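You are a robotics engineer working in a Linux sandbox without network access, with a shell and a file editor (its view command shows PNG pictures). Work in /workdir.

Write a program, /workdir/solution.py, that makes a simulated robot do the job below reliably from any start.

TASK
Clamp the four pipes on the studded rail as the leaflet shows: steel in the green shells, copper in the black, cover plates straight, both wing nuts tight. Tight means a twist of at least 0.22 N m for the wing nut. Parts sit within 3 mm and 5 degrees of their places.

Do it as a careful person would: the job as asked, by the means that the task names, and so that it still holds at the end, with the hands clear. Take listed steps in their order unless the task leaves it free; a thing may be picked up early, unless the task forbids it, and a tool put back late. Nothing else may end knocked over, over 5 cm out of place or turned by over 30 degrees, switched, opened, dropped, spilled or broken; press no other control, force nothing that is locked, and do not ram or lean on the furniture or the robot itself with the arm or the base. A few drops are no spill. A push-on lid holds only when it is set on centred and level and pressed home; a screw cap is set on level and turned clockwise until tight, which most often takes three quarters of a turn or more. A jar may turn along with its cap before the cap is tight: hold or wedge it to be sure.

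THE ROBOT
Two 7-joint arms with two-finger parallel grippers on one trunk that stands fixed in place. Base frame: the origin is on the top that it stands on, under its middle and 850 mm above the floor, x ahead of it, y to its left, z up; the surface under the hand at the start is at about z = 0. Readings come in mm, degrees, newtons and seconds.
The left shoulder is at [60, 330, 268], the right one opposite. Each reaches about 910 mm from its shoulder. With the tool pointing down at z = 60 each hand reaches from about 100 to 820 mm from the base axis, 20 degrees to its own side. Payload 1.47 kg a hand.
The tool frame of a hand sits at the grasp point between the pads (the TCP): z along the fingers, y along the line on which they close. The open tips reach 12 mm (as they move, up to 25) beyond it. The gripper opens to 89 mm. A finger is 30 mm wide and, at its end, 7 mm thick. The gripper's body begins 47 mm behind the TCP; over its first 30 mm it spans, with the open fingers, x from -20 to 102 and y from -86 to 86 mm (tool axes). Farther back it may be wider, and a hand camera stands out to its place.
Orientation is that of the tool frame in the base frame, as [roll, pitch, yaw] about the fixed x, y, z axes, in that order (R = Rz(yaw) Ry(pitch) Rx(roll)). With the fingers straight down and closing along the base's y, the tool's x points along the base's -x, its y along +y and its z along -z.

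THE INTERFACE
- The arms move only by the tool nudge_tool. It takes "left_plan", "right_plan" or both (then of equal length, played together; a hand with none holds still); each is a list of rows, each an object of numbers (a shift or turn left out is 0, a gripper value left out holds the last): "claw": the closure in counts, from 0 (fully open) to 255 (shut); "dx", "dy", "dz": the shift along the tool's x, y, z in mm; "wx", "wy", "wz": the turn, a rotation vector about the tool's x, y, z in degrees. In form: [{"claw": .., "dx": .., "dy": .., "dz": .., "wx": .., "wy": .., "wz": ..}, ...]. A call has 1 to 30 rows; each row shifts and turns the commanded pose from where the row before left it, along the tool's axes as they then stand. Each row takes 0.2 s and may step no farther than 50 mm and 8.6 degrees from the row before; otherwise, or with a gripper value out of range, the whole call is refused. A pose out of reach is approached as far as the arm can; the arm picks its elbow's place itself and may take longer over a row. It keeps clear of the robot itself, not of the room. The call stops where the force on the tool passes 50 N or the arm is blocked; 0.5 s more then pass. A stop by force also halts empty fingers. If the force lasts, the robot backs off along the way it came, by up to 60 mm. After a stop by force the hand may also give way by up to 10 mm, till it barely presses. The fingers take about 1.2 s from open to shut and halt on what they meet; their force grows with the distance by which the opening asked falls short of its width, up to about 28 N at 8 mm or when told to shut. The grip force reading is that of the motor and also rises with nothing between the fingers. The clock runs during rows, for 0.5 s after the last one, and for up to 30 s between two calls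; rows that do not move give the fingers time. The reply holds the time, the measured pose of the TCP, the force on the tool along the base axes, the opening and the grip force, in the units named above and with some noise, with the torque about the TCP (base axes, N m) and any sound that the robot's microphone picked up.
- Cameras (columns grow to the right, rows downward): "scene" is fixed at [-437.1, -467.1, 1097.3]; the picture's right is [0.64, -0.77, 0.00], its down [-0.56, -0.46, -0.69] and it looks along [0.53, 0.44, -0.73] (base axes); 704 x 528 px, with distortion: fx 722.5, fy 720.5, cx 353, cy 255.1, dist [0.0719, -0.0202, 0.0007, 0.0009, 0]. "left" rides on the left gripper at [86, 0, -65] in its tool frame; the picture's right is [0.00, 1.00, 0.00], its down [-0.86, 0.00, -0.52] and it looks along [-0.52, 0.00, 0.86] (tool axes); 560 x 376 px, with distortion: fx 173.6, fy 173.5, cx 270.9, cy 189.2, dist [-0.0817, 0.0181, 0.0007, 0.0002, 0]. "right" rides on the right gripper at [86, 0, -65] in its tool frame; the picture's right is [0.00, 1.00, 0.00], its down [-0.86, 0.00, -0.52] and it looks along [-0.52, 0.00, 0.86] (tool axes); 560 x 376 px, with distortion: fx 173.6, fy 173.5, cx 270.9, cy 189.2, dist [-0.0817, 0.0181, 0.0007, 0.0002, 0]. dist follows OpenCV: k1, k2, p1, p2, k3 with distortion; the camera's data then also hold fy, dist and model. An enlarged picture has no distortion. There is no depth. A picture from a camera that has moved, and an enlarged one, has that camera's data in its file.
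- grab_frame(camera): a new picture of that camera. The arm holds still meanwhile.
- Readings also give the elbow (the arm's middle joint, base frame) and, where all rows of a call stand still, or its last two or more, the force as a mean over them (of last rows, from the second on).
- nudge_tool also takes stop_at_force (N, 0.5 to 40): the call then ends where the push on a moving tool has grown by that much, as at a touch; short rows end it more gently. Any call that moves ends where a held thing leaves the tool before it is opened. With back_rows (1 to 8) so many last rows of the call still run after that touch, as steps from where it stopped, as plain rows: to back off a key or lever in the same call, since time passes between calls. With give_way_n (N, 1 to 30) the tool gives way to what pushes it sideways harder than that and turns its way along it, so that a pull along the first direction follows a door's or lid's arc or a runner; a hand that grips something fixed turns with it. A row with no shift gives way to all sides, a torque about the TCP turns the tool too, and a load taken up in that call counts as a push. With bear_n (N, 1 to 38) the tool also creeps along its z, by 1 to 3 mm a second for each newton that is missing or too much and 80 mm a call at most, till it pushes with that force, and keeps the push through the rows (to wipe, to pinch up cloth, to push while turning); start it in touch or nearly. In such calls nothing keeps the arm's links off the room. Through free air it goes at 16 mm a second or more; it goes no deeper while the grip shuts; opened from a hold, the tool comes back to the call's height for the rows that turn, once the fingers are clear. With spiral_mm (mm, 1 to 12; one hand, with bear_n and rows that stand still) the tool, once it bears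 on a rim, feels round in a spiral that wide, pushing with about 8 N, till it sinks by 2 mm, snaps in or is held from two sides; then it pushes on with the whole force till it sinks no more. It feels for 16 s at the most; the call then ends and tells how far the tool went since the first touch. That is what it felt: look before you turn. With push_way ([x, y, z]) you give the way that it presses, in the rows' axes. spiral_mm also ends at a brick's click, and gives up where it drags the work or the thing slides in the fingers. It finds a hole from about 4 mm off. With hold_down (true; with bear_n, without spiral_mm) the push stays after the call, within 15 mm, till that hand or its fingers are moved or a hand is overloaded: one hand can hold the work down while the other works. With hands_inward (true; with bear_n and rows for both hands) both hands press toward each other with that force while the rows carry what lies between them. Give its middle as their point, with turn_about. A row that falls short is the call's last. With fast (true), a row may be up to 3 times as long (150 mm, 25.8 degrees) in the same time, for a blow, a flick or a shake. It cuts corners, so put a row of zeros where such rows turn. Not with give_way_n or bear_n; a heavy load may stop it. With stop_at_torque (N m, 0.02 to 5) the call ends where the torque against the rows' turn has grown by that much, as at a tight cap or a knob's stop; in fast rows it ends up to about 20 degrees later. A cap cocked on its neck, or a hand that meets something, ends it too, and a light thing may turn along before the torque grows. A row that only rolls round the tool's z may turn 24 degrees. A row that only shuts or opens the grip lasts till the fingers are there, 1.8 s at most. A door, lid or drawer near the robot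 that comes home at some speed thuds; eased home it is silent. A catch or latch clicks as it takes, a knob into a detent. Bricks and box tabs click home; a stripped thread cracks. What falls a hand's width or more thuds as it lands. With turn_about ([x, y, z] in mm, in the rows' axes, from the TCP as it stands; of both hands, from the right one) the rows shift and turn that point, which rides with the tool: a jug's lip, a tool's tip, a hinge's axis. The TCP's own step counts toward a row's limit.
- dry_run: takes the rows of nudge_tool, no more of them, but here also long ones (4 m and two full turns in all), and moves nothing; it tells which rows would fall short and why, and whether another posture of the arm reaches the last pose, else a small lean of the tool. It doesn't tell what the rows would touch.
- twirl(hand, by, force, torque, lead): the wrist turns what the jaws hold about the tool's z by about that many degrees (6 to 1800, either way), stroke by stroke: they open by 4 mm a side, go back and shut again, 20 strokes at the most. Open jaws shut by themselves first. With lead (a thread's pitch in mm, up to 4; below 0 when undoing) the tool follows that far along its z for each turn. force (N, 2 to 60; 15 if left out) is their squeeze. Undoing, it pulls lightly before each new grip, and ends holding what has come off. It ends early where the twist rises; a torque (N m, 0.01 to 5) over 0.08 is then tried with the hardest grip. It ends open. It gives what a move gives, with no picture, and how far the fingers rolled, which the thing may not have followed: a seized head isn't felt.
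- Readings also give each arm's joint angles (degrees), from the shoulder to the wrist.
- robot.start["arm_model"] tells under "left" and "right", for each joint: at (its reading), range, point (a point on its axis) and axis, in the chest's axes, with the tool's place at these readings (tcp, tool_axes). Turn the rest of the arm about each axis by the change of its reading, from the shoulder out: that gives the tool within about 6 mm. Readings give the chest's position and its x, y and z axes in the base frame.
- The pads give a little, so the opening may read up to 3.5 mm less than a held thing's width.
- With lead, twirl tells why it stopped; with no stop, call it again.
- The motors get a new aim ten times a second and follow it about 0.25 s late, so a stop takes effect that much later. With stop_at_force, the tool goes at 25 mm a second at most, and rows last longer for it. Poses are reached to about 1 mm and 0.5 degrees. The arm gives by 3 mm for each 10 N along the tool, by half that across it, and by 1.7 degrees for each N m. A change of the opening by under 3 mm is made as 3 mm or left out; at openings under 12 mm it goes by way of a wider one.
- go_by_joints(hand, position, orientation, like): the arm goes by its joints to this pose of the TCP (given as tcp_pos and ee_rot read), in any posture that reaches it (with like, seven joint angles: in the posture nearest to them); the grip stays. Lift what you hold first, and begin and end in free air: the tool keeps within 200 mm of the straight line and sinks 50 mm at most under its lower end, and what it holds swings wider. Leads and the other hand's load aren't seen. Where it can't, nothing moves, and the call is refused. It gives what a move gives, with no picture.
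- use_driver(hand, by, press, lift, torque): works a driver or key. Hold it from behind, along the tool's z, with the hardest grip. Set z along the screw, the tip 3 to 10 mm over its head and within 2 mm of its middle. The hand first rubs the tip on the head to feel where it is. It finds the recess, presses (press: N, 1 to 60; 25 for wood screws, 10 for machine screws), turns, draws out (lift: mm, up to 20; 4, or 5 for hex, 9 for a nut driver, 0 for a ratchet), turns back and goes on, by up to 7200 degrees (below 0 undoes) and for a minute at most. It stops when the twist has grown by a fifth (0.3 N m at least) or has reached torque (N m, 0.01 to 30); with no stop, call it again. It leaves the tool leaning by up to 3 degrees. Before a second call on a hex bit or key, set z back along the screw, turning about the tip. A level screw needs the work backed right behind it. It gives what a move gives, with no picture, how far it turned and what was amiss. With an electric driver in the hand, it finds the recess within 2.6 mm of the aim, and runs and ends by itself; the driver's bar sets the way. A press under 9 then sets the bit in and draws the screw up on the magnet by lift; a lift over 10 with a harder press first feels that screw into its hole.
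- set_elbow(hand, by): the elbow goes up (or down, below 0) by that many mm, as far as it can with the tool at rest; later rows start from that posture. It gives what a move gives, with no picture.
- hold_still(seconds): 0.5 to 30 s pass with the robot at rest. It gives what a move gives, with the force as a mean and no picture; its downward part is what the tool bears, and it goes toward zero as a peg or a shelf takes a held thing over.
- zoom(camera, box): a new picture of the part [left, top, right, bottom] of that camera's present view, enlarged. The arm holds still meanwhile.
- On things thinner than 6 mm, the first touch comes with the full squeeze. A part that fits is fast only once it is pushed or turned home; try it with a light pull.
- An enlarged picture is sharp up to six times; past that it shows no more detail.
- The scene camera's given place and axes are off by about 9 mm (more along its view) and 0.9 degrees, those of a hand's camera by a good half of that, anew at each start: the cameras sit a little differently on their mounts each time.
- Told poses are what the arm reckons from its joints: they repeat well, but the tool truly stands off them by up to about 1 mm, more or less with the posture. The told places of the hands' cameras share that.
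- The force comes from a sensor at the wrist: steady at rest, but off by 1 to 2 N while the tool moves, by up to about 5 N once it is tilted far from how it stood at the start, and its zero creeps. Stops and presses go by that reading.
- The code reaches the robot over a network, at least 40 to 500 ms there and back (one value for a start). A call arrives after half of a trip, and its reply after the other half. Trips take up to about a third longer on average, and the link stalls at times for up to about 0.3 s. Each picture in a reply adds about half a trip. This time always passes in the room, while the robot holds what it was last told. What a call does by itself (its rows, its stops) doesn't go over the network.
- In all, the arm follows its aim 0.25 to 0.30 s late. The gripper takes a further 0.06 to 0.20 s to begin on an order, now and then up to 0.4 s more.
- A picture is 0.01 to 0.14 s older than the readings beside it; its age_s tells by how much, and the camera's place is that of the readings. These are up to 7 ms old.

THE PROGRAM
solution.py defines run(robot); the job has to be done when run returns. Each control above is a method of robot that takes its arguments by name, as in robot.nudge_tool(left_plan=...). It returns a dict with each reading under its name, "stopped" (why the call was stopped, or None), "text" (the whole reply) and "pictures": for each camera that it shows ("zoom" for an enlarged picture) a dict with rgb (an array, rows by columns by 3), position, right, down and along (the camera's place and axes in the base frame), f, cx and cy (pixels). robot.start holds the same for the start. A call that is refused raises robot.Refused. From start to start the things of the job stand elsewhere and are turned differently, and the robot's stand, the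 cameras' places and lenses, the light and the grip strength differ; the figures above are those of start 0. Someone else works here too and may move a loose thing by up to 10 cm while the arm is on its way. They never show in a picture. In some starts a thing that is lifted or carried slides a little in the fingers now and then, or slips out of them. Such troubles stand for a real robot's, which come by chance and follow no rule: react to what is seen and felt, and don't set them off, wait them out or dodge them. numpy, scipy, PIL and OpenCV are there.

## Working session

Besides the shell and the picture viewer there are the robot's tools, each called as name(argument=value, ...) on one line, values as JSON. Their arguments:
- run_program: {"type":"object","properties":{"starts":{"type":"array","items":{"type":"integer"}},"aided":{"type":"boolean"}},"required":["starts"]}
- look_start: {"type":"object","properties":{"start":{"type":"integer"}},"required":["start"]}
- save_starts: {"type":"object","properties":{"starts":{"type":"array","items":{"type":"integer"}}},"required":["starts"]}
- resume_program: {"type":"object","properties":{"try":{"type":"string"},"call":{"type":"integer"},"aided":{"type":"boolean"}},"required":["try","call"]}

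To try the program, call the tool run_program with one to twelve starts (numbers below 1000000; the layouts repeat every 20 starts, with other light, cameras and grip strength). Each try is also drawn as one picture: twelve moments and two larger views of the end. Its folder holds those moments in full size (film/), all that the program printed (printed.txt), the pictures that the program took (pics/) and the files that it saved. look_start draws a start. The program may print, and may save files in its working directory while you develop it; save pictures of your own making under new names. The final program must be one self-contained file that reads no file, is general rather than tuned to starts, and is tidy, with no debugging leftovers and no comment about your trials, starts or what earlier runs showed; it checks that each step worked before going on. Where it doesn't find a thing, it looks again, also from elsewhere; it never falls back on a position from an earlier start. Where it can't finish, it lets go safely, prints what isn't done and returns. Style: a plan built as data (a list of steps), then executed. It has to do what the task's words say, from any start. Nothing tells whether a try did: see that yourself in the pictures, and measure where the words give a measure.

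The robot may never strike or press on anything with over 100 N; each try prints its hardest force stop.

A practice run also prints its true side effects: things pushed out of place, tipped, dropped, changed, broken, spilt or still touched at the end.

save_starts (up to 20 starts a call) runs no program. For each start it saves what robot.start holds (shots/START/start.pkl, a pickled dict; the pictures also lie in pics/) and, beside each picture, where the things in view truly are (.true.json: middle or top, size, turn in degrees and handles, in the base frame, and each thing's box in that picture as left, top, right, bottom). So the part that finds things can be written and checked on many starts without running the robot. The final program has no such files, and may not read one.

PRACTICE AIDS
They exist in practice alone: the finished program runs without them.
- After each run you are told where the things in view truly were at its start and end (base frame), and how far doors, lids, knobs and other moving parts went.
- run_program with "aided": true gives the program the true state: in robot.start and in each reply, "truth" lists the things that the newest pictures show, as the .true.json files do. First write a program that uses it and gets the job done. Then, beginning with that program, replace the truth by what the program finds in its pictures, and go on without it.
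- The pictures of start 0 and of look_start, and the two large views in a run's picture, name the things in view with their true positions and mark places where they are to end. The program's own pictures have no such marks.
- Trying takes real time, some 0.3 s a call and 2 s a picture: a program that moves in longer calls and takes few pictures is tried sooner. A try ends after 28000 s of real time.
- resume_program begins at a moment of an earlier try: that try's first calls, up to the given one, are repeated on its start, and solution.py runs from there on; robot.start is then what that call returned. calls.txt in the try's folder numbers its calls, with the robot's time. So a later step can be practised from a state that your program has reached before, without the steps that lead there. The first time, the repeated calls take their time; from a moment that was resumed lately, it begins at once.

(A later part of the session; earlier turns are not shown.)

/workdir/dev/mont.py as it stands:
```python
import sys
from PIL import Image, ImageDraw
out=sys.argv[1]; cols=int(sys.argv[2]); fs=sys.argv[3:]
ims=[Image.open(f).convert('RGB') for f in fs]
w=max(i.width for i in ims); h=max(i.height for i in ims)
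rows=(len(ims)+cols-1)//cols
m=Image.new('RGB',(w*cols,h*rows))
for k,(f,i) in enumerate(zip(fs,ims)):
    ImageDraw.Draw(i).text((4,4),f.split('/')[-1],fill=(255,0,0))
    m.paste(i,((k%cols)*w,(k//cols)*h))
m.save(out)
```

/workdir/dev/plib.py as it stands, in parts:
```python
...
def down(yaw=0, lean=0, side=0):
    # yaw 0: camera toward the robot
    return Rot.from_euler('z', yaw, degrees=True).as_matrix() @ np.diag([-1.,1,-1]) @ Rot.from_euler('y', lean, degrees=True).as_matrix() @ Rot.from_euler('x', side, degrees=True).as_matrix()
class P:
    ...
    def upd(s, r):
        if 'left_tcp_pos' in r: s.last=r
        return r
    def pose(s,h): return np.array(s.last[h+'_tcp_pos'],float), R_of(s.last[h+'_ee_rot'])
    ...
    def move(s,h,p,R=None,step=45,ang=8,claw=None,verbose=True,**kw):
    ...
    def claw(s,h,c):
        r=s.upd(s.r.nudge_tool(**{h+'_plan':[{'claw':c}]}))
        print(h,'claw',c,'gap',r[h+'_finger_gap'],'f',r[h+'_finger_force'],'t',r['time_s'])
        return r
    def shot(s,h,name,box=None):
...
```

View /workdir/v/a.png

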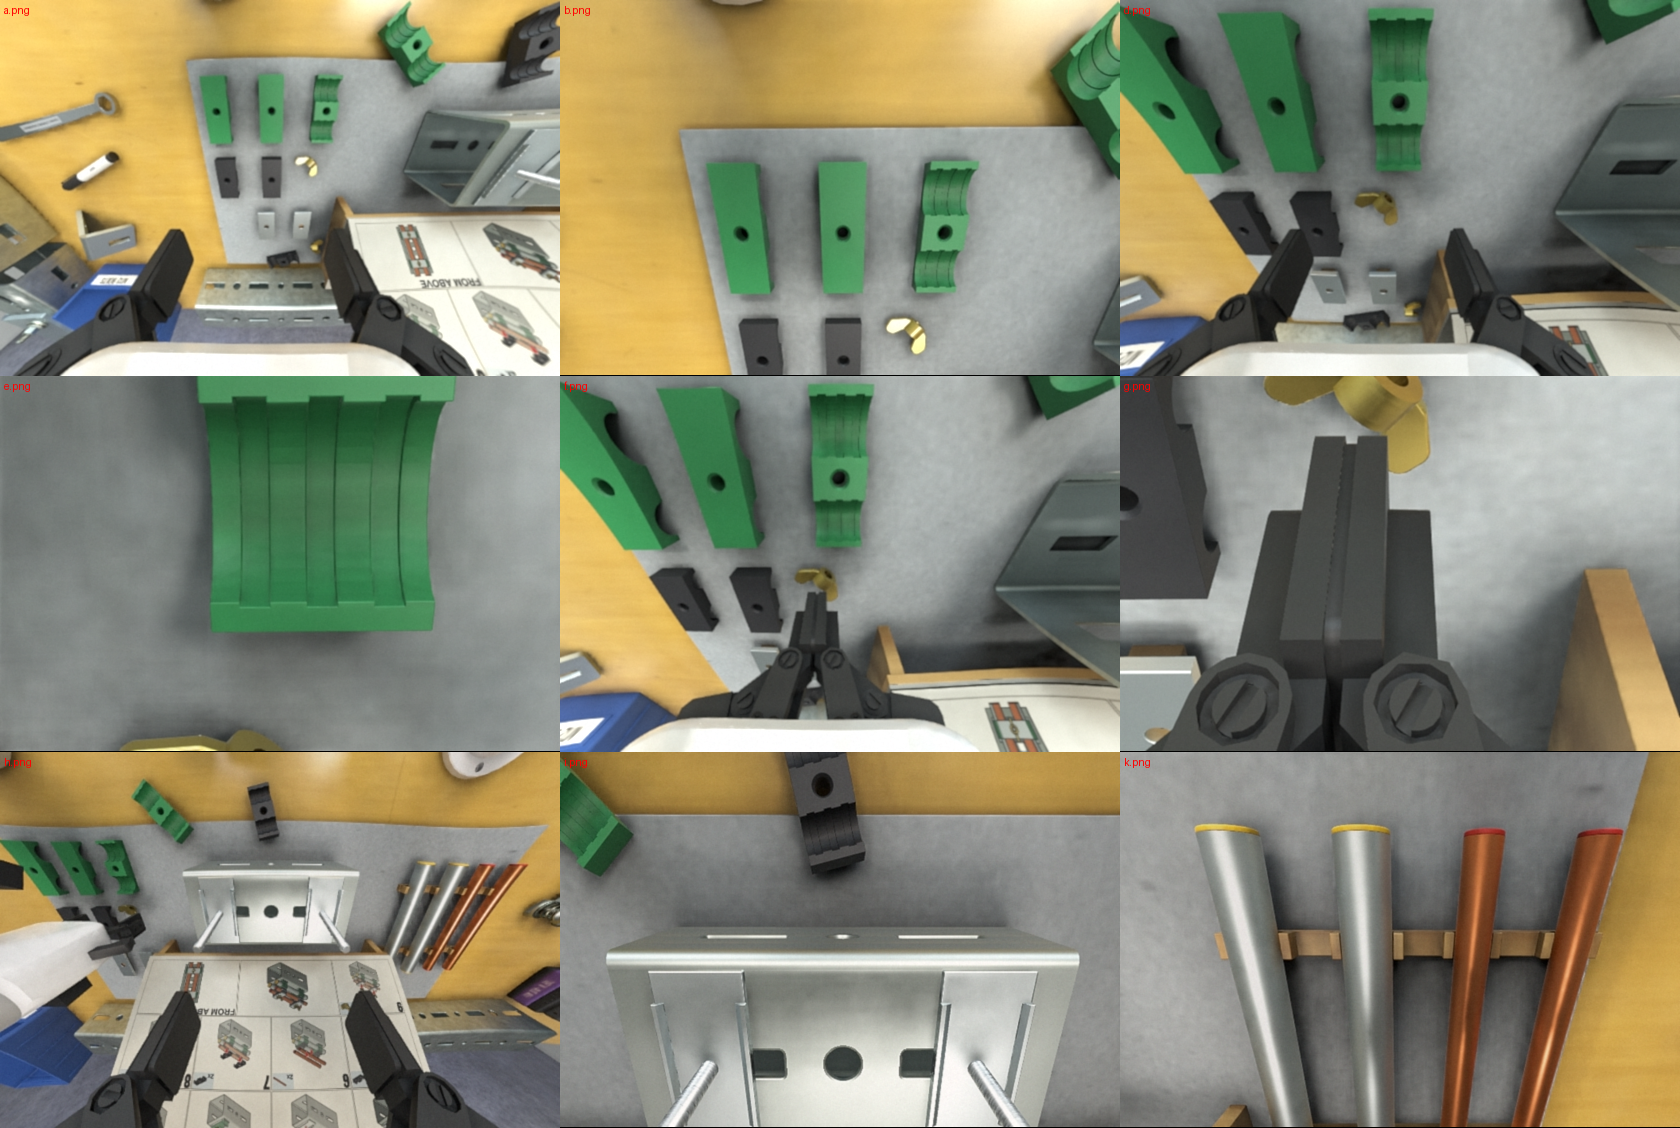

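```bash
cd /workdir; cat > dev/kin.py <<'EOF'
import numpy as np
from scipy.spatial.transform import Rotation as Rot
def rodr(ax, a):
    x,y,z=ax; c,s=np.cos(a),np.sin(a); C=1-c
    return np.array([[c+x*x*C,x*y*C-z*s,x*z*C+y*s],[y*x*C+z*s,c+y*y*C,y*z*C-x*s],[z*x*C-y*s,z*y*C+x*s,c+z*z*C]])
class Kin:
    def __init__(s,m,chest):
        s.at=np.array(m['at']); s.rng=np.array(m['range']); s.pt=np.array(m['point'])+chest
        s.ax=np.array(m['axis']); s.ax/=np.linalg.norm(s.ax,axis=1)[:,None]
        s.tcp=np.array(m['tcp'])+chest; s.R=Rot.from_matrix(np.array(m['tool_axes']).T).as_matrix()
    def fk(s,q):
        R=np.eye(3);t=np.zeros(3);P=[];A=[]
        for i in range(7):
            p=R@s.pt[i]+t; P.append(p); A.append(R@s.ax[i])
            R=R@rodr(s.ax[i],np.radians(q[i]-s.at[i])); t=p-R@s.pt[i]
        return R@s.tcp+t,R@s.R,np.array(P),np.array(A)
EOF
python3 - <<'EOF'
import pickle,sys,numpy as np
sys.path.insert(0,'dev')
from kin import *
np.set_printoptions(precision=2,suppress=True,linewidth=160)
for s in range(20):
    d=pickle.load(open(f'shots/{s}/start.pkl','rb'))
    o=[]
    for h in ['left','right']:
        p=d['pictures'][h]; R=Rot.from_euler('xyz',d[h+'_ee_rot'],degrees=True).as_matrix()
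        C=np.array([p['right'],p['down'],p['along']]).T
        M=R.T@C
        o+= [R.T@(p['position']-d[h+'_tcp_pos']), M[:,2], np.array(d[h+'_joint angles']).round()]
    print(s,o[0],o[1],o[3],o[4],o[2],o[5])
d=pickle.load(open(f'shots/7/start.pkl','rb'))
for h in ['left','right']:
    k=Kin(d['arm_model'][h],np.array(d['chest position']))
    p,R,P,A=k.fk(np.zeros(7)); print(h,p,R,P,A,sep='\n')
k=Kin(d['arm_model']['right'],np.array(d['chest position']))
print(k.fk([-37.3, -61.4, 40.0, 156.7, 34.7, 80.1, 157.8])[:2])
print(k.fk([-39.7, -46.2, 72.0, 160.9, 57.3, 54.5, 162.9])[:2])
EOF
```

```text
0 [ 87.59   0.63 -64.45] [-0.52 -0.    0.86] [ 86.2    0.25 -64.4 ] [-0.52 -0.    0.86] [  64.  -30.  -24.  115.  -12.   92. -138.] [  59.  -25.  -22.  121.   -9.   83. -139.]
1 [ 87.2  -0.7 -64.8] [-0.52 -0.    0.85] [ 86.4   -0.02 -64.2 ] [-0.52 -0.    0.85] [  34.  -11.    3.   99.    1.   92. -142.] [  63.  -42.  -24.  122.  -16.   97. -138.]
2 [ 85.1  -1.  -64.3] [-0.52 -0.    0.86] [ 86.59  -0.15 -64.45] [-0.52 -0.    0.86] [  64.  -36.  -25.  119.  -14.   94. -138.] [  60.  -25.  -22.  122.   -9.   81. -139.]
3 [ 85.4   -0.05 -64.8 ] [-0.52  0.    0.86] [ 86.4   -0.11 -64.5 ] [-0.52 -0.    0.86] [  31.   -6.   11.  109.    1.   76. -138.] [  64.  -53.  -34.  125.  -27.  101. -143.]
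4 [ 85.    0.8 -64.8] [-0.52 -0.    0.86] [ 86.    -0.39 -64.2 ] [-0.52 -0.    0.86] [  41.  -13.    7.  100.    2.   93. -132.] [-58. -33.  28. 113.  15.  96. 148.]
5 [ 87.1   -0.94 -65.1 ] [-0.52  0.    0.86] [ 86.61   0.34 -64.45] [-0.52  0.    0.86] [  44.  -17.    4.  111.    1.   86. -133.] [  75.  -42.  -41.  122.  -26.   92. -139.]
6 [ 86.8  -1.3 -64.7] [-0.52  0.    0.86] [ 86.59   0.15 -64.65] [-0.52  0.    0.86] [  54.  -20.  -16.  109.   -6.   90. -141.] [  61.  -32.  -45.  115.  -22.   89. -159.]
7 [ 85.2   0.6 -64.6] [-0.52  0.    0.86] [ 86.31  -0.3  -64.35] [-0.52 -0.    0.86] [  31.   10.   10.   87.   -2.   83. -138.] [-52. -44.  27. 130.  18.  90. 149.]
8 [ 84.9    0.72 -64.6 ] [-0.52 -0.    0.86] [ 86.3  -0.2 -64.5] [-0.52 -0.    0.86] [  61.  -28.  -23.  118.  -11.   89. -139.] [  81.  -31.  -47.  120.  -22.   83. -139.]
9 [ 85.81  -0.5  -64.85] [-0.52  0.    0.86] [ 86.7   0.2 -64.5] [-0.52  0.    0.86] [  24.    6.   14.   92.   -1.   82. -142.] [-52. -38.  26. 126.  16.  89. 149.]
10 [ 85.4    0.05 -64.7 ] [-0.52  0.    0.86] [ 86.28  -0.11 -64.4 ] [-0.52  0.    0.86] [  42.  -12.   -3.  113.   -1.   79. -141.] [  63.  -43.  -24.  121.  -16.   99. -138.]
11 [ 87.   -0.4 -64.5] [-0.52  0.    0.86] [ 86.49   0.2  -64.45] [-0.52  0.    0.86] [  23.    8.   17.   80.   -2.   92. -141.] [-68. -20.  43. 113.  14.  82. 152.]
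12 [ 87.9   0.2 -64.8] [-0.52 -0.    0.86] [ 86.5   0.4 -64.4] [-0.52 -0.    0.86] [  41.   -6.   12.   92.    1.   93. -127.] [-68. -23.  33. 112.  12.  88. 142.]
13 [ 85.71   1.46 -64.75] [-0.52 -0.    0.86] [ 86.   -0.2 -64.3] [-0.52  0.    0.86] [  25.    7.   14.   83.   -2.   91. -142.] [-65. -25.  28. 109.  12.  93. 141.]
14 [ 85.6   0.4 -64.4] [-0.52 -0.    0.86] [ 86.31  -0.21 -64.45] [-0.52 -0.    0.86] [  64.  -32.  -24.  115.  -13.   95. -138.] [  56.  -22.  -19.  123.   -7.   78. -140.]
15 [ 86.   -1.2 -64.8] [-0.52 -0.    0.86] [ 86.61  -0.01 -64.65] [-0.52  0.    0.86] [  47.   -5.    6.   92.    1.   93. -127.] [  67.  -50.  -34.  122.  -26.  102. -142.]
16 [ 87.5    0.05 -64.7 ] [-0.52  0.    0.86] [ 85.81   0.4  -64.35] [-0.52 -0.    0.86] [  39.  -17.   -3.  110.   -1.   87. -144.] [  62.  -44.  -24.  122.  -16.  100. -138.]
17 [ 86.4   1.  -64.8] [-0.52 -0.    0.86] [ 85.99   0.01 -64.55] [-0.52  0.    0.86] [  40.  -14.    7.  102.    2.   92. -133.] [  74.  -57.  -35.  120.  -30.  108. -137.]
18 [ 87.4   0.7 -64.8] [-0.52  0.    0.86] [ 86.    0.4 -64.4] [-0.52 -0.    0.86] [  33.   11.    8.   80.   -2.   89. -139.] [-58. -34.  39. 127.  21.  82. 152.]
19 [ 87.39   0.3  -64.75] [-0.52 -0.    0.86] [ 86.1   0.2 -64.3] [-0.52  0.    0.86] [  46.  -12.   -7.  105.   -2.   87. -140.] [  63.  -40.  -24.  121.  -16.   96. -138.]
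left
[ -41.06  329.91 1150.23]
[[-1. -0. -0.]
 [ 0. -1.  0.]
 [-0.  0.  1.]]
[[  60.    330.    267.9 ]
 [  60.    330.    267.9 ]
 [  59.97  329.95  560.94]
 [ 112.49  329.97  560.91]
 [  34.98  330.    903.43]
 [  34.98  330.    903.43]
 [ -41.03  329.99 1000.43]]
[[ 0.  0. -1.]
 [-0.  1.  0.]
 [ 0. -0. -1.]
 [ 0.  1. -0.]
 [ 0. -0. -1.]
 [-0.  1.  0.]
 [ 0. -0. -1.]]
right
[ -40.99 -330.08 1150.45]
[[-1. -0.  0.]
 [ 0. -1. -0.]
 [ 0. -0.  1.]]
[[  60.   -330.    267.9 ]
 [  60.   -330.    267.9 ]
 [  60.02 -330.03  560.96]
 [ 112.54 -330.03  560.99]
 [  35.07 -330.02  903.57]
 [  35.07 -330.02  903.57]
 [ -40.93 -330.01 1000.65]]
[[ 0.  0.  1.]
 [-0.  1.  0.]
 [ 0.  0.  1.]
 [ 0.  1. -0.]
 [ 0.  0.  1.]
 [ 0.  1.  0.]
 [ 0.  0.  1.]]
(array([ 299.62, -279.87,  199.59]), array([[-1.,  0., -0.],
       [ 0.,  1., -0.],
       [ 0., -0., -1.]]))
(array([ 318.79, -213.82,   70.4 ]), array([[-1., -0., -0.],
       [-0.,  1., -0.],
       [ 0., -0., -1.]]))
```

```bash
cd /workdir; python3 - <<'EOF'
import pickle,sys,numpy as np
from scipy.spatial.transform import Rotation as Rot
np.set_printoptions(precision=3,suppress=True,linewidth=160)
N=np.array([[0,1,0],[-.855,0,-.5186],[-.5186,0,.855]]).T
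for n in 'abcdefghijk':
    p=pickle.load(open(f'runs/004_start7/{n}.pkl','rb')); d=p['reading']; h=p['hand']
    R=Rot.from_euler('xyz',d[h+'_ee_rot'],degrees=True).as_matrix()
    C=np.array([p['right'],p['down'],p['along']]).T
    M=R.T@C
    print(n,h,R.T@(p['position']-d[h+'_tcp_pos']), np.degrees(Rot.from_matrix(M@N.T).as_rotvec()),p['f'],p['cx'],p['cy'],p['box'],p.get('fy'))
EOF
```

```text
a right [ 85.726  -0.675 -64.799] [-0.179  0.021  0.047] 173.6 270.9 189.2 None 173.5
b right [ 85.726  -0.775 -64.799] [-0.177  0.016  0.049] 313.2 282.0 377.6 [130, 0, 410, 188] None
c right [ 85.726  -0.775 -64.799] [-0.177  0.018  0.049] 450.1 282.5 103.6 [200, 150, 340, 290] None
d right [ 86.212  -0.474 -64.048] [-0.215 -0.071  0.032] 173.6 270.9 189.2 None 173.5
e right [ 86.211  -0.574 -64.048] [-0.232 -0.092  0.037] 849.5 284.4 346.6 [215, 120, 325, 195] None
f right [ 86.087  -0.763 -64.349] [-0.121  0.116  0.028] 173.6 270.9 189.2 None 173.5
g right [ 86.087  -0.763 -64.349] [-0.116  0.113  0.025] 662.3 283.6 -41.5 [200, 200, 340, 294] None
h left [ 85.013   1.213 -64.65 ] [0.009 0.008 0.058] 173.6 270.9 189.2 None 173.5
i left [ 85.013   1.213 -64.75 ] [ 0.023 -0.006  0.052] 450.1 282.7 389.0 [170, 50, 370, 184] None
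j left [ 85.427   0.8   -64.802] [-0.081 -0.11   0.057] 173.6 270.9 189.2 None 173.5
k left [ 85.327   0.8   -64.903] [-0.073 -0.13   0.063] 315.2 281.9 339.4 [130, 20, 410, 208] None
```

```bash
cd /workdir; cat > dev/p2.py <<'EOF'
def run(robot):
    s=P(robot)
    def yawto(h,p,y0,y1,lean=0):
        for y in np.linspace(y0,y1,int(abs(y1-y0)//80)+2)[1:]:
            s.move(h,p,down(y,lean),verbose=(y==y1))
    def snap(h,name,box):
        s.upd(robot.hold_still(seconds=0.5)); s.shot(h,name,box)
    s.move('left',[400,330,380],down(0))
    # fingers open
    s.move('right',[330,-270,150],down(0))
    snap('right','fr_openL',[130,200,230,300]); s.shot('right','fr_openR',[320,200,420,300])
    B=[130,60,410,248]
    snap('right','c0',B)
    s.move('right',[330,-270,90],down(0)); snap('right','c1',B)
    s.move('right',[390,-230,150],down(0)); snap('right','c2',B)
    s.move('right',[330,-270,150],down(0))
    yawto('right',[330,-270,150],0,90); snap('right','c3',B)
    s.move('right',[330,-270,100],down(90,20)); snap('right','c4',B)
    s.move('right',[330,-270,150],down(90))
    yawto('right',[330,-270,150],90,180); snap('right','c5',B)
    s.shot('right','pole0')
    s.move('right',[330,-270,100],down(180,-20)); snap('right','c6',B)
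    s.move('right',[330,-270,150],down(180))
    s.move('right',[250,-120,150],down(150,-30)); snap('right','pole1',[130,60,410,248])
    s.move('right',[330,-270,150],down(180))
    s.move('right',[300,-270,150],down(180))
    yawto('right',[300,-270,150],180,270); snap('right','c7',B)
    yawto('right',[330,-270,150],270,90)
    s.move('right',[420,-260,130],down(90,-30)); snap('right','stand0',None); s.shot('right','stand1',B)
    s.move('right',[300,-220,170],down(90,-40)); snap('right','rail0',None); s.shot('right','rail1',[180,90,360,211])
    s.move('right',[330,-270,150],down(90))
    yawto('right',[330,-270,150],90,0)
    # nut close-ups
    s.move('right',[370,-214,70],down(0)); snap('right','nut0',[225,110,320,174])
    s.move('right',[330,-214,70],down(0)); snap('right','nut1',[225,170,320,234])
    s.move('right',[290,-200,70],down(0)); snap('right','sh0',[170,40,370,174])
    s.move('right',[240,-200,70],down(0)); snap('right','sh1',[170,100,370,234])
    s.move('right',[330,-270,150],down(0))
    s.claw('right',255); snap('right','fr_shut',[220,200,320,300])
    s.claw('right',170); snap('right','fr_30',[210,200,330,280])
    s.claw('right',0)
    s.move('right',[330,-330,250],down(0))
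    r=robot.zoom(camera='scene',box=[380,100,640,360]); Image.fromarray(r['pictures']['zoom']['rgb']).save('grip0.png'); pickle.dump(r['pictures']['zoom'],open('grip0.pkl','wb'))
    s.move('left',[400,100,380],down(0))
    s.move('left',[290,50,270],down(0)); snap('left','rail2',[160,100,380,248])
    s.move('left',[290,115,240],down(0)); snap('left','rail3',[200,120,340,214])
    s.move('left',[250,50,240],down(0,-20)); snap('left','rail4',[160,100,380,248])
    s.move('left',[330,50,330],down(0)); snap('left','rail5',None)
    s.move('left',[340,370,330],down(0))
    s.move('left',[340,370,170],down(0)); snap('left','pipes0',None); s.shot('left','pipes1',[150,60,390,240])
    s.move('left',[340,370,330],down(0))
    r=robot.go_by_joints(hand='left',position=[340,370,330],orientation=[180,0,0]); s.upd(r); print(r['text'])
EOF
cat dev/plib.py dev/p2.py > solution.py
```

```text
(no output)
```

run_program(starts=[7], aided=true)

```text
start 7: the program ran to its end; ended at 143 s after 96 calls; force stops 0; side effects: none; picture: runs/005_start7/film.png
truly, at the start (base frame, mm): green clamp shell middle [169.0, -104.0, 18.0], turned -47.0 degrees; green clamp shell middle [240.0, -200.0, 21.0], turned -90.0 degrees; green clamp shell middle [240.0, -270.0, 21.0], turned -90.0 degrees; green clamp shell middle [240.0, -340.0, 21.0], turned -90.0 degrees; steel pipe middle [340.0, 295.0, 32.0], turned 0.0 degrees; steel pipe middle [340.0, 351.0, 32.0], turned 0.0 degrees; black clamp shell middle [546.0, -245.0, 19.0], turned 19.0 degrees; black clamp shell middle [171.0, 40.0, 17.0], turned -77.0 degrees; black clamp shell middle [341.0, -270.0, 19.0], turned -90.0 degrees; black clamp shell middle [341.0, -340.0, 19.0], turned -90.0 degrees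; copper pipe middle [340.0, 404.0, 29.0], turned 0.0 degrees; copper pipe middle [340.0, 454.0, 29.0], turned 0.0 degrees; cover plate middle [440.0, -215.0, 24.0], turned -90.0 degrees; cover plate middle [440.0, -280.0, 24.0], turned -90.0 degrees; wing nut middle [318.0, -214.0, 20.0], turned 49.0 degrees; wing nut middle [504.0, -176.0, 20.0], turned 178.0 degrees
truly, at the end (base frame, mm): green clamp shell middle [169.0, -104.0, 18.0], turned -47.0 degrees; green clamp shell middle [240.0, -200.0, 21.0], turned -90.0 degrees; green clamp shell middle [240.0, -270.0, 21.0], turned -90.0 degrees; green clamp shell middle [240.0, -340.0, 21.0], turned -90.0 degrees; steel pipe middle [340.0, 295.0, 32.0], turned 0.0 degrees; steel pipe middle [340.0, 351.0, 32.0], turned 0.0 degrees; black clamp shell middle [546.0, -245.0, 19.0], turned 19.0 degrees; black clamp shell middle [171.0, 40.0, 17.0], turned -77.0 degrees; black clamp shell middle [341.0, -270.0, 19.0], turned -90.0 degrees; black clamp shell middle [341.0, -340.0, 19.0], turned -90.0 degrees; copper pipe middle [340.0, 404.0, 29.0], turned 0.0 degrees; copper pipe middle [340.0, 454.0, 29.0], turned 0.0 degrees; cover plate middle [440.0, -215.0, 24.0], turned -90.0 degrees; cover plate middle [440.0, -280.0, 24.0], turned -90.0 degrees; wing nut middle [318.0, -214.0, 20.0], turned 49.0 degrees; wing nut middle [504.0, -176.0, 20.0], turned 178.0 degrees
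51.5, 163.1] t 86.6 []
right move [ 290 -200   70] err [-0.6  0.5 -0.4] 0.71 stop None F [-0.1, 0.0, 0.3] j [-28.0, -48.1, 68.4, 164.9, 57.1, 54.5, 169.1] t 90.0 []
right move [ 240 -200   70] err [41.7 -0.1 -0.2] 0.58 stop None F [-0.1, -0.3, -0.4] j [-24.8, -48.2, 66.3, 166.3, 56.2, 54.5, 170.5] t 93.3 []
right move [ 330 -270  150] err [-0.1 -0.7  0.5] 0.28 stop None F [0.2, -0.5, 0.1] j [-37.2, -49.1, 48.0, 158.2, 38.5, 65.2, 160.6] t 97.1 []
right claw 255 gap 0.0 f 18.1 t 99.5
right claw 170 gap 30.0 f 0.0 t 103.4
right claw 0 gap 88.4 f 0.2 t 107.6
right move [ 330 -330  250] err [-0.4  0.5 -0.6] 0.24 stop None F [-0.1, 0.1, -0.1] j [-43.0, -51.1, 32.3, 147.3, 25.1, 80.0, 154.1] t 109.2 []
left move [400 100 380] err [ 0.4 -0.8  0.8] 0.1 stop None F [0.4, -0.3, 0.0] j [25.9, -12.2, 7.2, 104.6, 1.4, 87.6, -147.1] t 112.2 []
left move [290  50 270] err [-0.7  2.  -0.4] 0.0 stop None F [0.1, -0.1, -0.1] j [32.3, -23.6, 15.6, 132.2, 6.6, 70.7, -135.5] t 114.8 []
left move [290 115 240] err [ 0.3 -0.1 -0.6] 0.14 stop None F [-0.1, -0.1, 0.1] j [30.0, -31.9, 11.2, 143.7, 6.4, 67.8, -142.9] t 118.5 []
left move [250  50 240] err [0.1 0.9 0. ] 0.19 stop None F [0.6, 0.0, 0.2] j [32.8, -39.4, 29.6, 149.6, 1.7, 55.1, -122.4] t 122.3 []
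left move [330  50 330] err [-0.5 -0.8  0.6] 0.2 stop None F [0.2, 0.0, -0.2] j [28.5, -18.1, 14.9, 117.8, 4.7, 79.7, -138.3] t 126.9 []
left move [340 370 330] err [-1.1  0.7  0.3] 0.25 stop None F [0.1, -0.4, 0.0] j [31.0, -44.8, -25.6, 132.9, -17.8, 88.9, -167.3] t 131.9 []
left move [340 370 170] err [ 0.9 -0.2 -0.2] 0.33 stop None F [0.2, -0.2, 0.1] j [32.7, -43.2, -38.7, 156.1, -28.6, 63.1, -164.1] t 134.5 []
left move [340 370 330] err [ 0.5 -0.6  0.1] 0.3 stop None F [0.2, -0.2, -0.3] j [35.0, -45.9, -27.8, 132.7, -19.7, 89.5, -164.7] t 139.2 []
time_s: 142.9
left_tcp_pos: [340.4, 370.0, 330.4]
left_ee_rot: [-179.9, -0.1, 0.1]
left_force: [0.4, -0.3, -0.1]
left_wrist_torque: [0.05, 0.06, -0.01]
left_finger_gap: 88.8
left_finger_force: 0.1
left_joint angles: [-57.8, -48.5, 31.4, 132.1, 22.9, 91.6, -35.0]
left_elbow: [-18.0, 154.9, 496.2]
right_tcp_pos: [329.6, -329.6, 250.5]
right_ee_rot: [179.9, -0.1, 179.8]
right_force: [0.0, -0.2, -0.6]
right_wrist_torque: [0.04, 0.0, 0.0]
right_finger_gap: 88.4
right_finger_force: 0.1
right_joint angles: [-43.1, -51.1, 32.3, 147.1, 25.0, 80.2, 154.2]
right_elbow: [-67.1, -172.8, 486.9]
chest position: [0.0, -0.0, 267.9]
chest axes: [[1.0, 0.0, 0.0], [0.0, 1.0, 0.0], [0.0, 0.0, 1.0]]
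```

```bash
cd /workdir/runs/005_start7; grep move printed.txt | head -26 | cut -c1-170; python3 ../../dev/mont.py ../../v/a.png 3 pole0.png pole1.png stand0.png stand1.png rail0.png rail1.png nut0.png nut1.png sh0.png rail2.png rail3.png rail4.png
```

```text
left move [400 330 380] err [ 0.5 -0.8 -0.5] 0.0 stop None F [-0.1, 0.1, 0.0] j [15.8, -26.3, -11.5, 116.6, -5.1, 89.3, -174.5] t 3.2 []
right move [ 330 -270  150] err [-0.4 -0.8  0.3] 0.24 stop None F [0.5, 0.3, -0.1] j [-38.7, -50.4, 49.4, 158.0, 39.5, 66.3, 159.6] t 5.4 []
right move [ 330 -270   90] err [ 0.   0.5 -0.7] 0.22 stop None F [0.1, -0.2, -0.7] j [-41.3, -42.0, 60.2, 162.6, 47.2, 52.6, 157.8] t 11.8 []
right move [ 390 -230  150] err [ 0.2 -0.3 -0.1] 0.14 stop None F [0.2, -0.1, -0.1] j [-48.6, -38.6, 62.1, 146.5, 39.4, 60.6, 165.4] t 15.6 []
right move [ 330 -270  150] err [-0.2  0.5 -0.1] 0.42 stop None F [0.3, 0.5, -0.2] j [-38.2, -50.5, 49.2, 158.4, 40.1, 65.8, 159.5] t 19.2 []
right move [ 330 -270  150] err [ 0.3  0.3 -0.2] 0.37 stop None F [0.3, -0.3, -0.4] j [-20.9, -39.5, 33.8, 159.6, 24.7, 57.6, 82.8] t 23.6 []
right move [ 330 -270  100] err [ 0.  -0.1 -0.1] 0.22 stop None F [0.1, 0.4, 0.3] j [-29.4, -33.4, 58.3, 159.6, 12.8, 48.3, 103.0] t 27.3 []
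right move [ 330 -270  150] err [0.  0.3 0.3] 0.55 stop None F [0.1, 0.1, -0.6] j [-19.8, -39.6, 32.7, 159.9, 24.1, 57.2, 82.5] t 31.1 []
right move [ 330 -270  150] err [-0.3 -1.2  0.2] 0.1 stop None F [-0.1, 0.3, 0.0] j [-2.2, -35.1, 14.8, 160.7, 10.5, 53.9, 3.8] t 35.5 []
right move [ 330 -270  100] err [-0.6  0.5  0.1] 0.42 stop None F [0.4, 0.0, 0.2] j [-5.5, -9.2, 15.5, 147.9, 6.7, 61.4, 5.1] t 39.9 []
right move [ 330 -270  150] err [0.3 0.2 0.6] 0.41 stop None F [0.3, -0.2, 0.0] j [-2.1, -34.8, 15.2, 160.4, 10.3, 54.0, 4.4] t 43.7 []
right move [ 250 -120  150] err [-0.3  0.8 -0.3] 0.4 stop None F [0.4, 0.0, -0.1] j [4.6, -20.1, 23.5, 149.8, 34.1, 71.4, 37.5] t 45.9 []
right move [ 330 -270  150] err [-1.1 -0.5 -0.5] 0.59 stop None F [0.1, 0.0, -0.2] j [-2.5, -35.2, 15.0, 160.8, 11.2, 54.0, 3.5] t 50.2 []
right move [ 300 -270  150] err [ 0.4  0.1 -0.9] 0.51 stop None F [0.2, 0.1, -0.4] j [-0.3, -43.3, 15.3, 165.4, 11.9, 57.2, 4.4] t 51.4 []
right move [ 300 -270  150] err [-0.2  0.3 -0.6] 0.14 stop None F [0.1, -0.1, 0.0] j [19.2, -42.1, -5.4, 165.5, -4.2, 56.7, -72.6] t 55.8 []
right move [ 330 -270  150] err [ 0.  -0.4  0. ] 0.22 stop None F [0.1, 0.2, -0.4] j [-18.6, -38.9, 31.4, 159.9, 22.9, 56.8, 84.0] t 66.0 []
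right move [ 420 -260  130] err [0.  0.2 0. ] 0.37 stop None F [0.2, 0.2, -0.6] j [-19.4, -8.6, 15.5, 145.9, 41.5, 53.2, 56.9] t 67.8 []
right move [ 300 -220  170] err [ 0.6  0.8 -1. ] 0.25 stop None F [0.3, -0.2, -0.7] j [-17.8, -39.5, 10.9, 165.6, 49.8, 71.0, 55.8] t 72.3 []
right move [ 330 -270  150] err [ 0.3 -0.7  0.9] 0.42 stop None F [0.4, -0.2, 0.4] j [-23.8, -41.3, 36.1, 159.7, 27.5, 58.5, 79.8] t 77.3 []
right move [ 330 -270  150] err [ 0.4 -0.4 -0.1] 0.51 stop None F [-0.2, 0.1, 0.1] j [-41.9, -53.2, 52.2, 157.6, 42.5, 68.5, 157.5] t 81.7 []
right move [ 370 -214   70] err [-0.5  1.1  0.3] 0.54 stop None F [0.2, 0.0, -0.2] j [-54.8, -37.5, 80.0, 152.5, 52.7, 49.4, 161.7] t 83.3 []
right move [ 330 -214   70] err [-0.1 -0.9 -0.4] 0.35 stop None F [-0.1, -0.4, -0.1] j [-42.0, -42.5, 72.7, 159.7, 55.7, 51.5, 163.1] t 86.6 []
right move [ 290 -200   70] err [-0.6  0.5 -0.4] 0.71 stop None F [-0.1, 0.0, 0.3] j [-28.0, -48.1, 68.4, 164.9, 57.1, 54.5, 169.1] t 90.0 []
right move [ 240 -200   70] err [41.7 -0.1 -0.2] 0.58 stop None F [-0.1, -0.3, -0.4] j [-24.8, -48.2, 66.3, 166.3, 56.2, 54.5, 170.5] t 93.3 []
right move [ 330 -270  150] err [-0.1 -0.7  0.5] 0.28 stop None F [0.2, -0.5, 0.1] j [-37.2, -49.1, 48.0, 158.2, 38.5, 65.2, 160.6] t 97.1 []
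right move [ 330 -330  250] err [-0.4  0.5 -0.6] 0.24 stop None F [-0.1, 0.1, -0.1] j [-43.0, -51.1, 32.3, 147.3, 25.1, 80.0, 154.1] t 109.2 []
```

View /workdir/v/a.png

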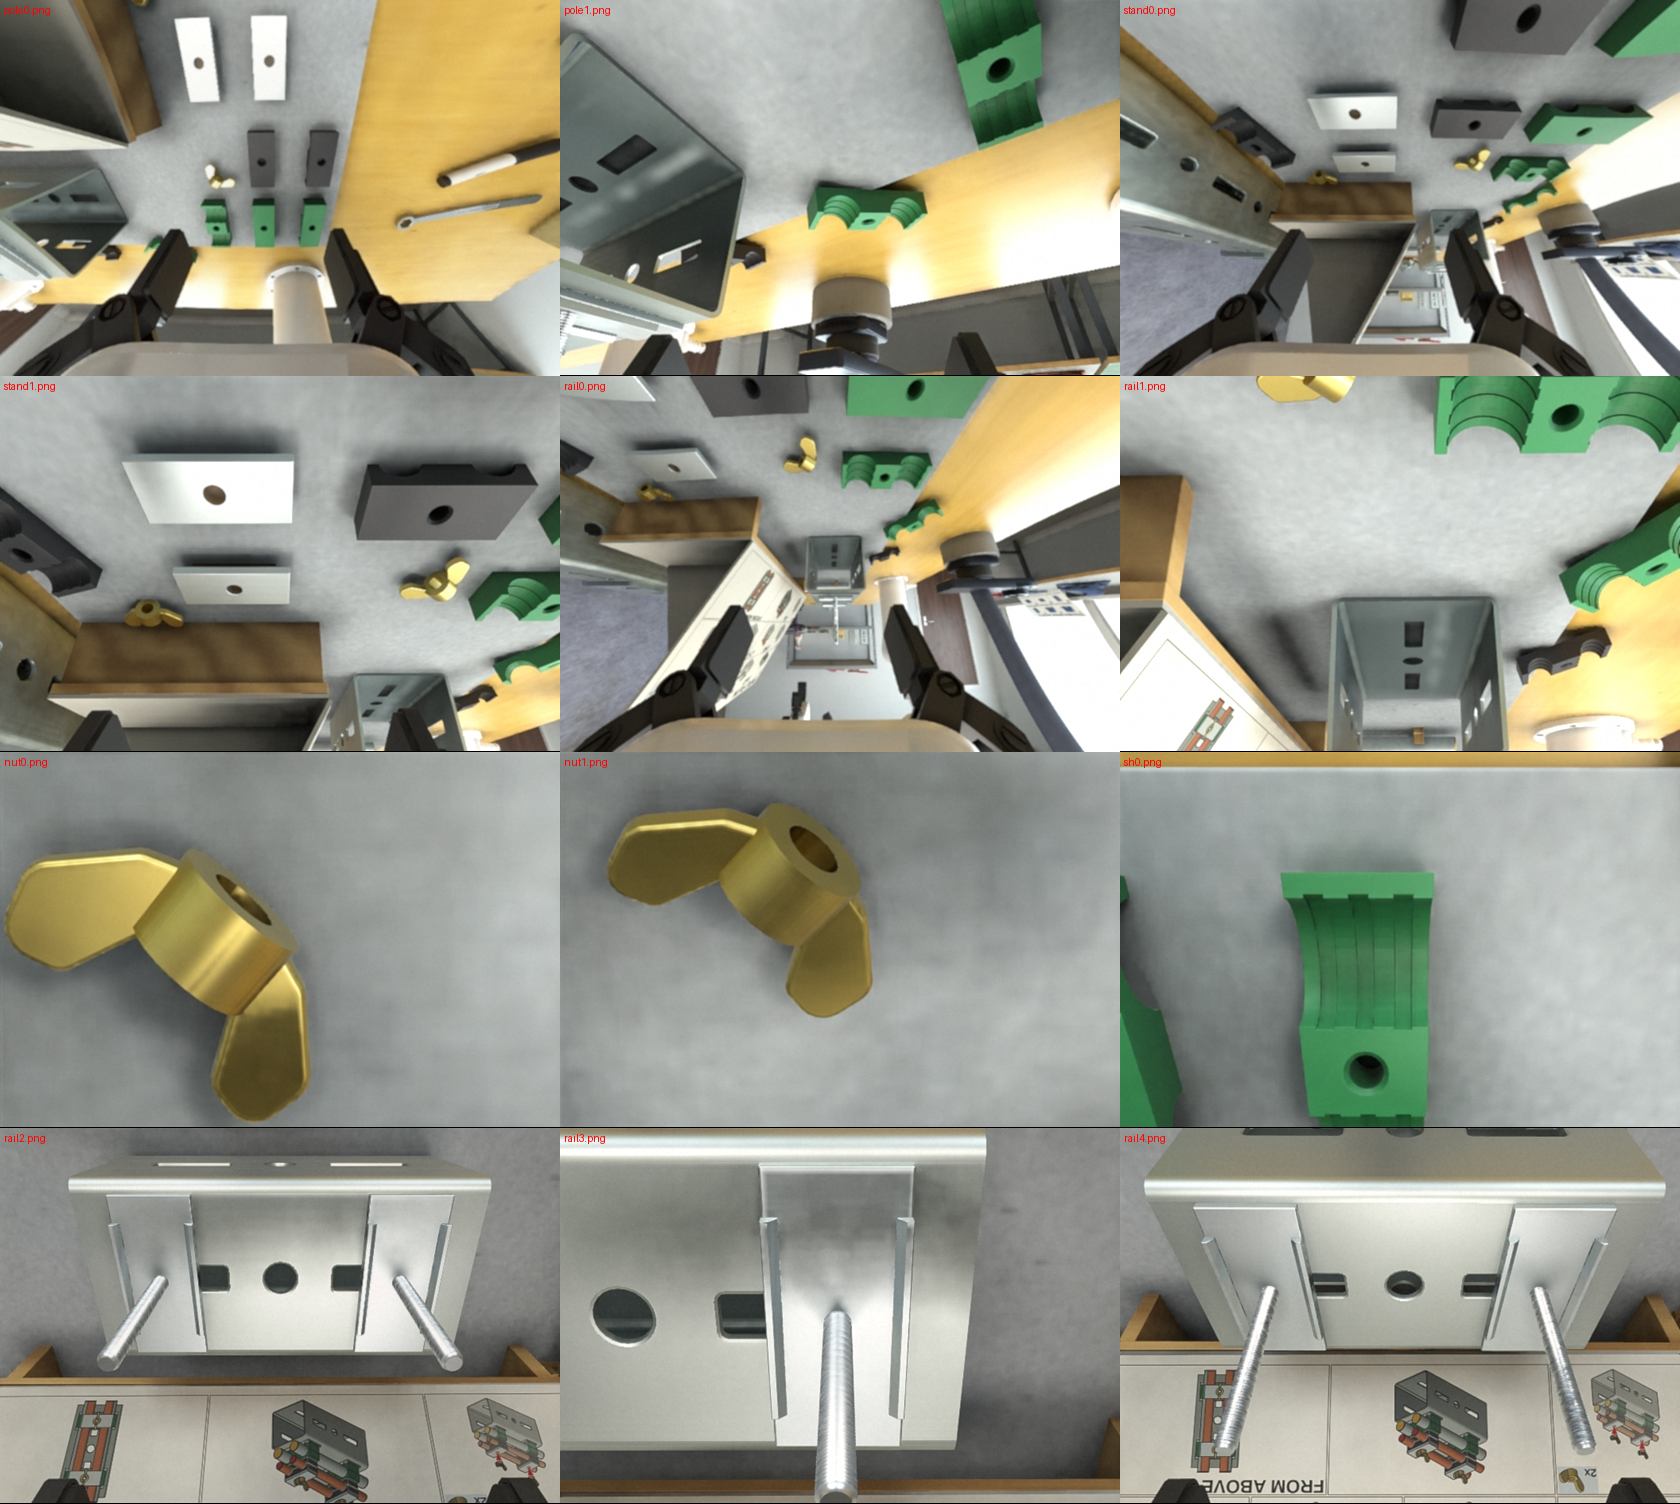

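```bash
cd /workdir; cat > dev/vis.py <<'EOF'
import numpy as np, cv2, pickle
from scipy.spatial.transform import Rotation as Rot
from scipy.optimize import least_squares
np.set_printoptions(precision=2,suppress=True,linewidth=170)
def T(p=(0,0,0),R=None):
    M=np.eye(4); M[:3,3]=p
    if R is not None: M[:3,:3]=R
    return M
def rot(ax,d): return Rot.from_euler(ax,d,degrees=True).as_matrix()
def T6(x): return T(x[:3],Rot.from_rotvec(np.radians(x[3:6])).as_matrix())
def app(M,p): return np.asarray(p,float)@M[:3,:3].T+M[:3,3]
_n=Rot.from_matrix(np.array([[0,1,0],[-.855,0,-.5186],[-.5186,0,.855]]).T).as_matrix()
NOM=T([86,0,-65],_n)
class View:
    def __init__(s,name,mode='cam'):
        p=pickle.load(open(name+'.pkl','rb')); s.name=name; s.d=p
        s.rgb=p['rgb']; s.f=p['f']; s.c=np.array([p['cx'],p['cy']]); s.hand=p.get('hand')
        if p.get('dist') is not None:
            K=np.array([[s.f,0,s.c[0]],[0,p['fy'],s.c[1]],[0,0,1]]); s.f*=.85
            K2=np.array([[s.f,0,s.c[0]],[0,s.f,s.c[1]],[0,0,1]])
            s.rgb=cv2.undistort(s.rgb,K,np.array(p['dist']),None,K2)
        s.told=T(p['position'],Rot.from_matrix(np.array([p['right'],p['down'],p['along']]).T).as_matrix())
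        if s.hand:
            r=p['reading']; s.tcp=T(r[s.hand+'_tcp_pos'],Rot.from_euler('xyz',r[s.hand+'_ee_rot'],degrees=True).as_matrix()); s.gap=r[s.hand+'_finger_gap']
            if mode=='tcp': s.told=s.tcp@NOM
        s.pose=s.told
        s.img=cv2.GaussianBlur(s.rgb.astype(np.float32),(0,0),.7)
    def proj(s,P,pose=None):
        M=s.pose if pose is None else pose
        q=(np.asarray(P,float)-M[:3,3])@M[:3,:3]
        return q[...,:2]/q[...,2:]*s.f+s.c
    def ray(s,uv):
        d=np.append((np.array(uv,float)-s.c)/s.f,1); d=s.pose[:3,:3]@d
        return s.pose[:3,3],d/np.linalg.norm(d)
    def hit(s,uv,val,ax=2):
        o,d=s.ray(uv); return o+d*(val-o[ax])/d[ax]
def tri(obs):
    A=np.zeros((3,3));b=np.zeros(3)
    for v,uv in obs:
        o,d=v.ray(uv); M=np.eye(3)-np.outer(d,d); A+=M; b+=M@o
    return np.linalg.solve(A,b)
def seg(a,b,step=2,trim=1.):
    a,b=np.array(a,float),np.array(b,float); L=np.linalg.norm(b-a); n=max(1,int((L-2*trim)/step))
    t=(trim+(np.arange(n)+.5)/n*(L-2*trim))/L
    return np.c_[a+t[:,None]*(b-a),np.tile((b-a)/L,(n,1))]
def poly(pts,step=2,trim=1.,closed=True):
    n=len(pts); return np.vstack([seg(pts[i],pts[(i+1)%n],step,trim) for i in range(n if closed else n-1)])
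def circ(c,r,n=24):
    a=np.arange(n)*2*np.pi/n
    return np.c_[c[0]+r*np.cos(a),c[1]+r*np.sin(a),np.full(n,c[2]),-np.sin(a),np.cos(a),0*a]
def search(v,P,D,rng,minmag=4):
    uv=v.proj(P); t=v.proj(P+.1*D)-uv; t/=np.linalg.norm(t,axis=1)[:,None]+1e-9; n=np.c_[-t[:,1],t[:,0]]
    s=np.arange(-rng-1,rng+1.01,.5); prof=0
    for k in (-1.5,0,1.5):
        g=(uv[:,None]+k*t[:,None]+s[None,:,None]*n[:,None]).astype(np.float32)
        prof=prof+cv2.remap(v.img,g[...,0],g[...,1],cv2.INTER_LINEAR,borderMode=cv2.BORDER_REPLICATE)/3
    G=np.linalg.norm(prof[:,2:]-prof[:,:-2],axis=2); s=s[1:-1]
    W=G*np.exp(-.5*(s/rng)**2)
    pk=(G[:,1:-1]>=G[:,2:])&(G[:,1:-1]>=G[:,:-2])
    i=np.argmax(W[:,1:-1]*pk,axis=1)+1; r=np.arange(len(P))
    a,b,c=G[r,i-1],G[r,i],G[r,i+1]
    off=s[i]+.25*(a-c)/np.minimum(a-2*b+c,-1e-6)
    h,w=v.rgb.shape[:2]
    ok=(b>minmag)&pk[r,i-1]&(uv[:,0]>3)&(uv[:,0]<w-4)&(uv[:,1]>3)&(uv[:,1]<h-4)
    return uv+off[:,None]*n,n,ok
def draw(v,items,k=1,crop=None):
    im=cv2.resize(v.rgb,None,fx=k,fy=k,interpolation=cv2.INTER_CUBIC)
    for E in items:
        q=(E[:,:3]-v.pose[:3,3])@v.pose[:3,2]>5
        for p in v.proj(E[q,:3]):
            p=(p+.5)*k-.5
            if 0<=p[0]<im.shape[1]-1 and 0<=p[1]<im.shape[0]-1: im[int(round(p[1])),int(round(p[0]))]=(255,0,255)
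    return im
def xf(M,E): return np.c_[app(M,E[:,:3]),E[:,3:6]@M[:3,:3].T]
def save(ims,cols,f='/workdir/v/a.png'):
    h=max(i.shape[0] for i in ims); w=max(i.shape[1] for i in ims); rows=(len(ims)+cols-1)//cols
    m=np.zeros((h*rows,w*cols,3),np.uint8)
    for k,i in enumerate(ims): m[k//cols*h:k//cols*h+i.shape[0],k%cols*w:k%cols*w+i.shape[1]]=i
    cv2.imwrite(f,m[...,::-1])
EOF
cat > dev/cal1.py <<'EOF'
import sys; sys.path.insert(0,'/workdir/dev')
from vis import *
D='/workdir/runs/005_start7/'
def top(c,l,z): return poly([[c[0]-l/2,c[1]-15,z],[c[0]+l/2,c[1]-15,z],[c[0]+l/2,c[1]+15,z],[c[0]-l/2,c[1]+15,z]],2,2)
objs=[([240,-270],82,30),([240,-340],82,30),([341,-270],68,26.5),([341,-340],68,26.5),([440,-215],66,26),([440,-280],66,26)]
Es=[top(*o) for o in objs]
names=['c%d'%i for i in range(8)]+['stand1']
for mode in ['cam','tcp']:
    V=[View(D+n,mode) for n in names]
    # hole centres by blob search
    def hole(v,c):
        p=v.proj(c); h,w=v.rgb.shape[:2]
        if not(25<p[0]<w-25 and 25<p[1]<h-25): return None
        return p
    if mode=='cam':
        save([draw(v,Es) for v in V],3)
EOF
python3 dev/cal1.py
```

```text
(no output)
```

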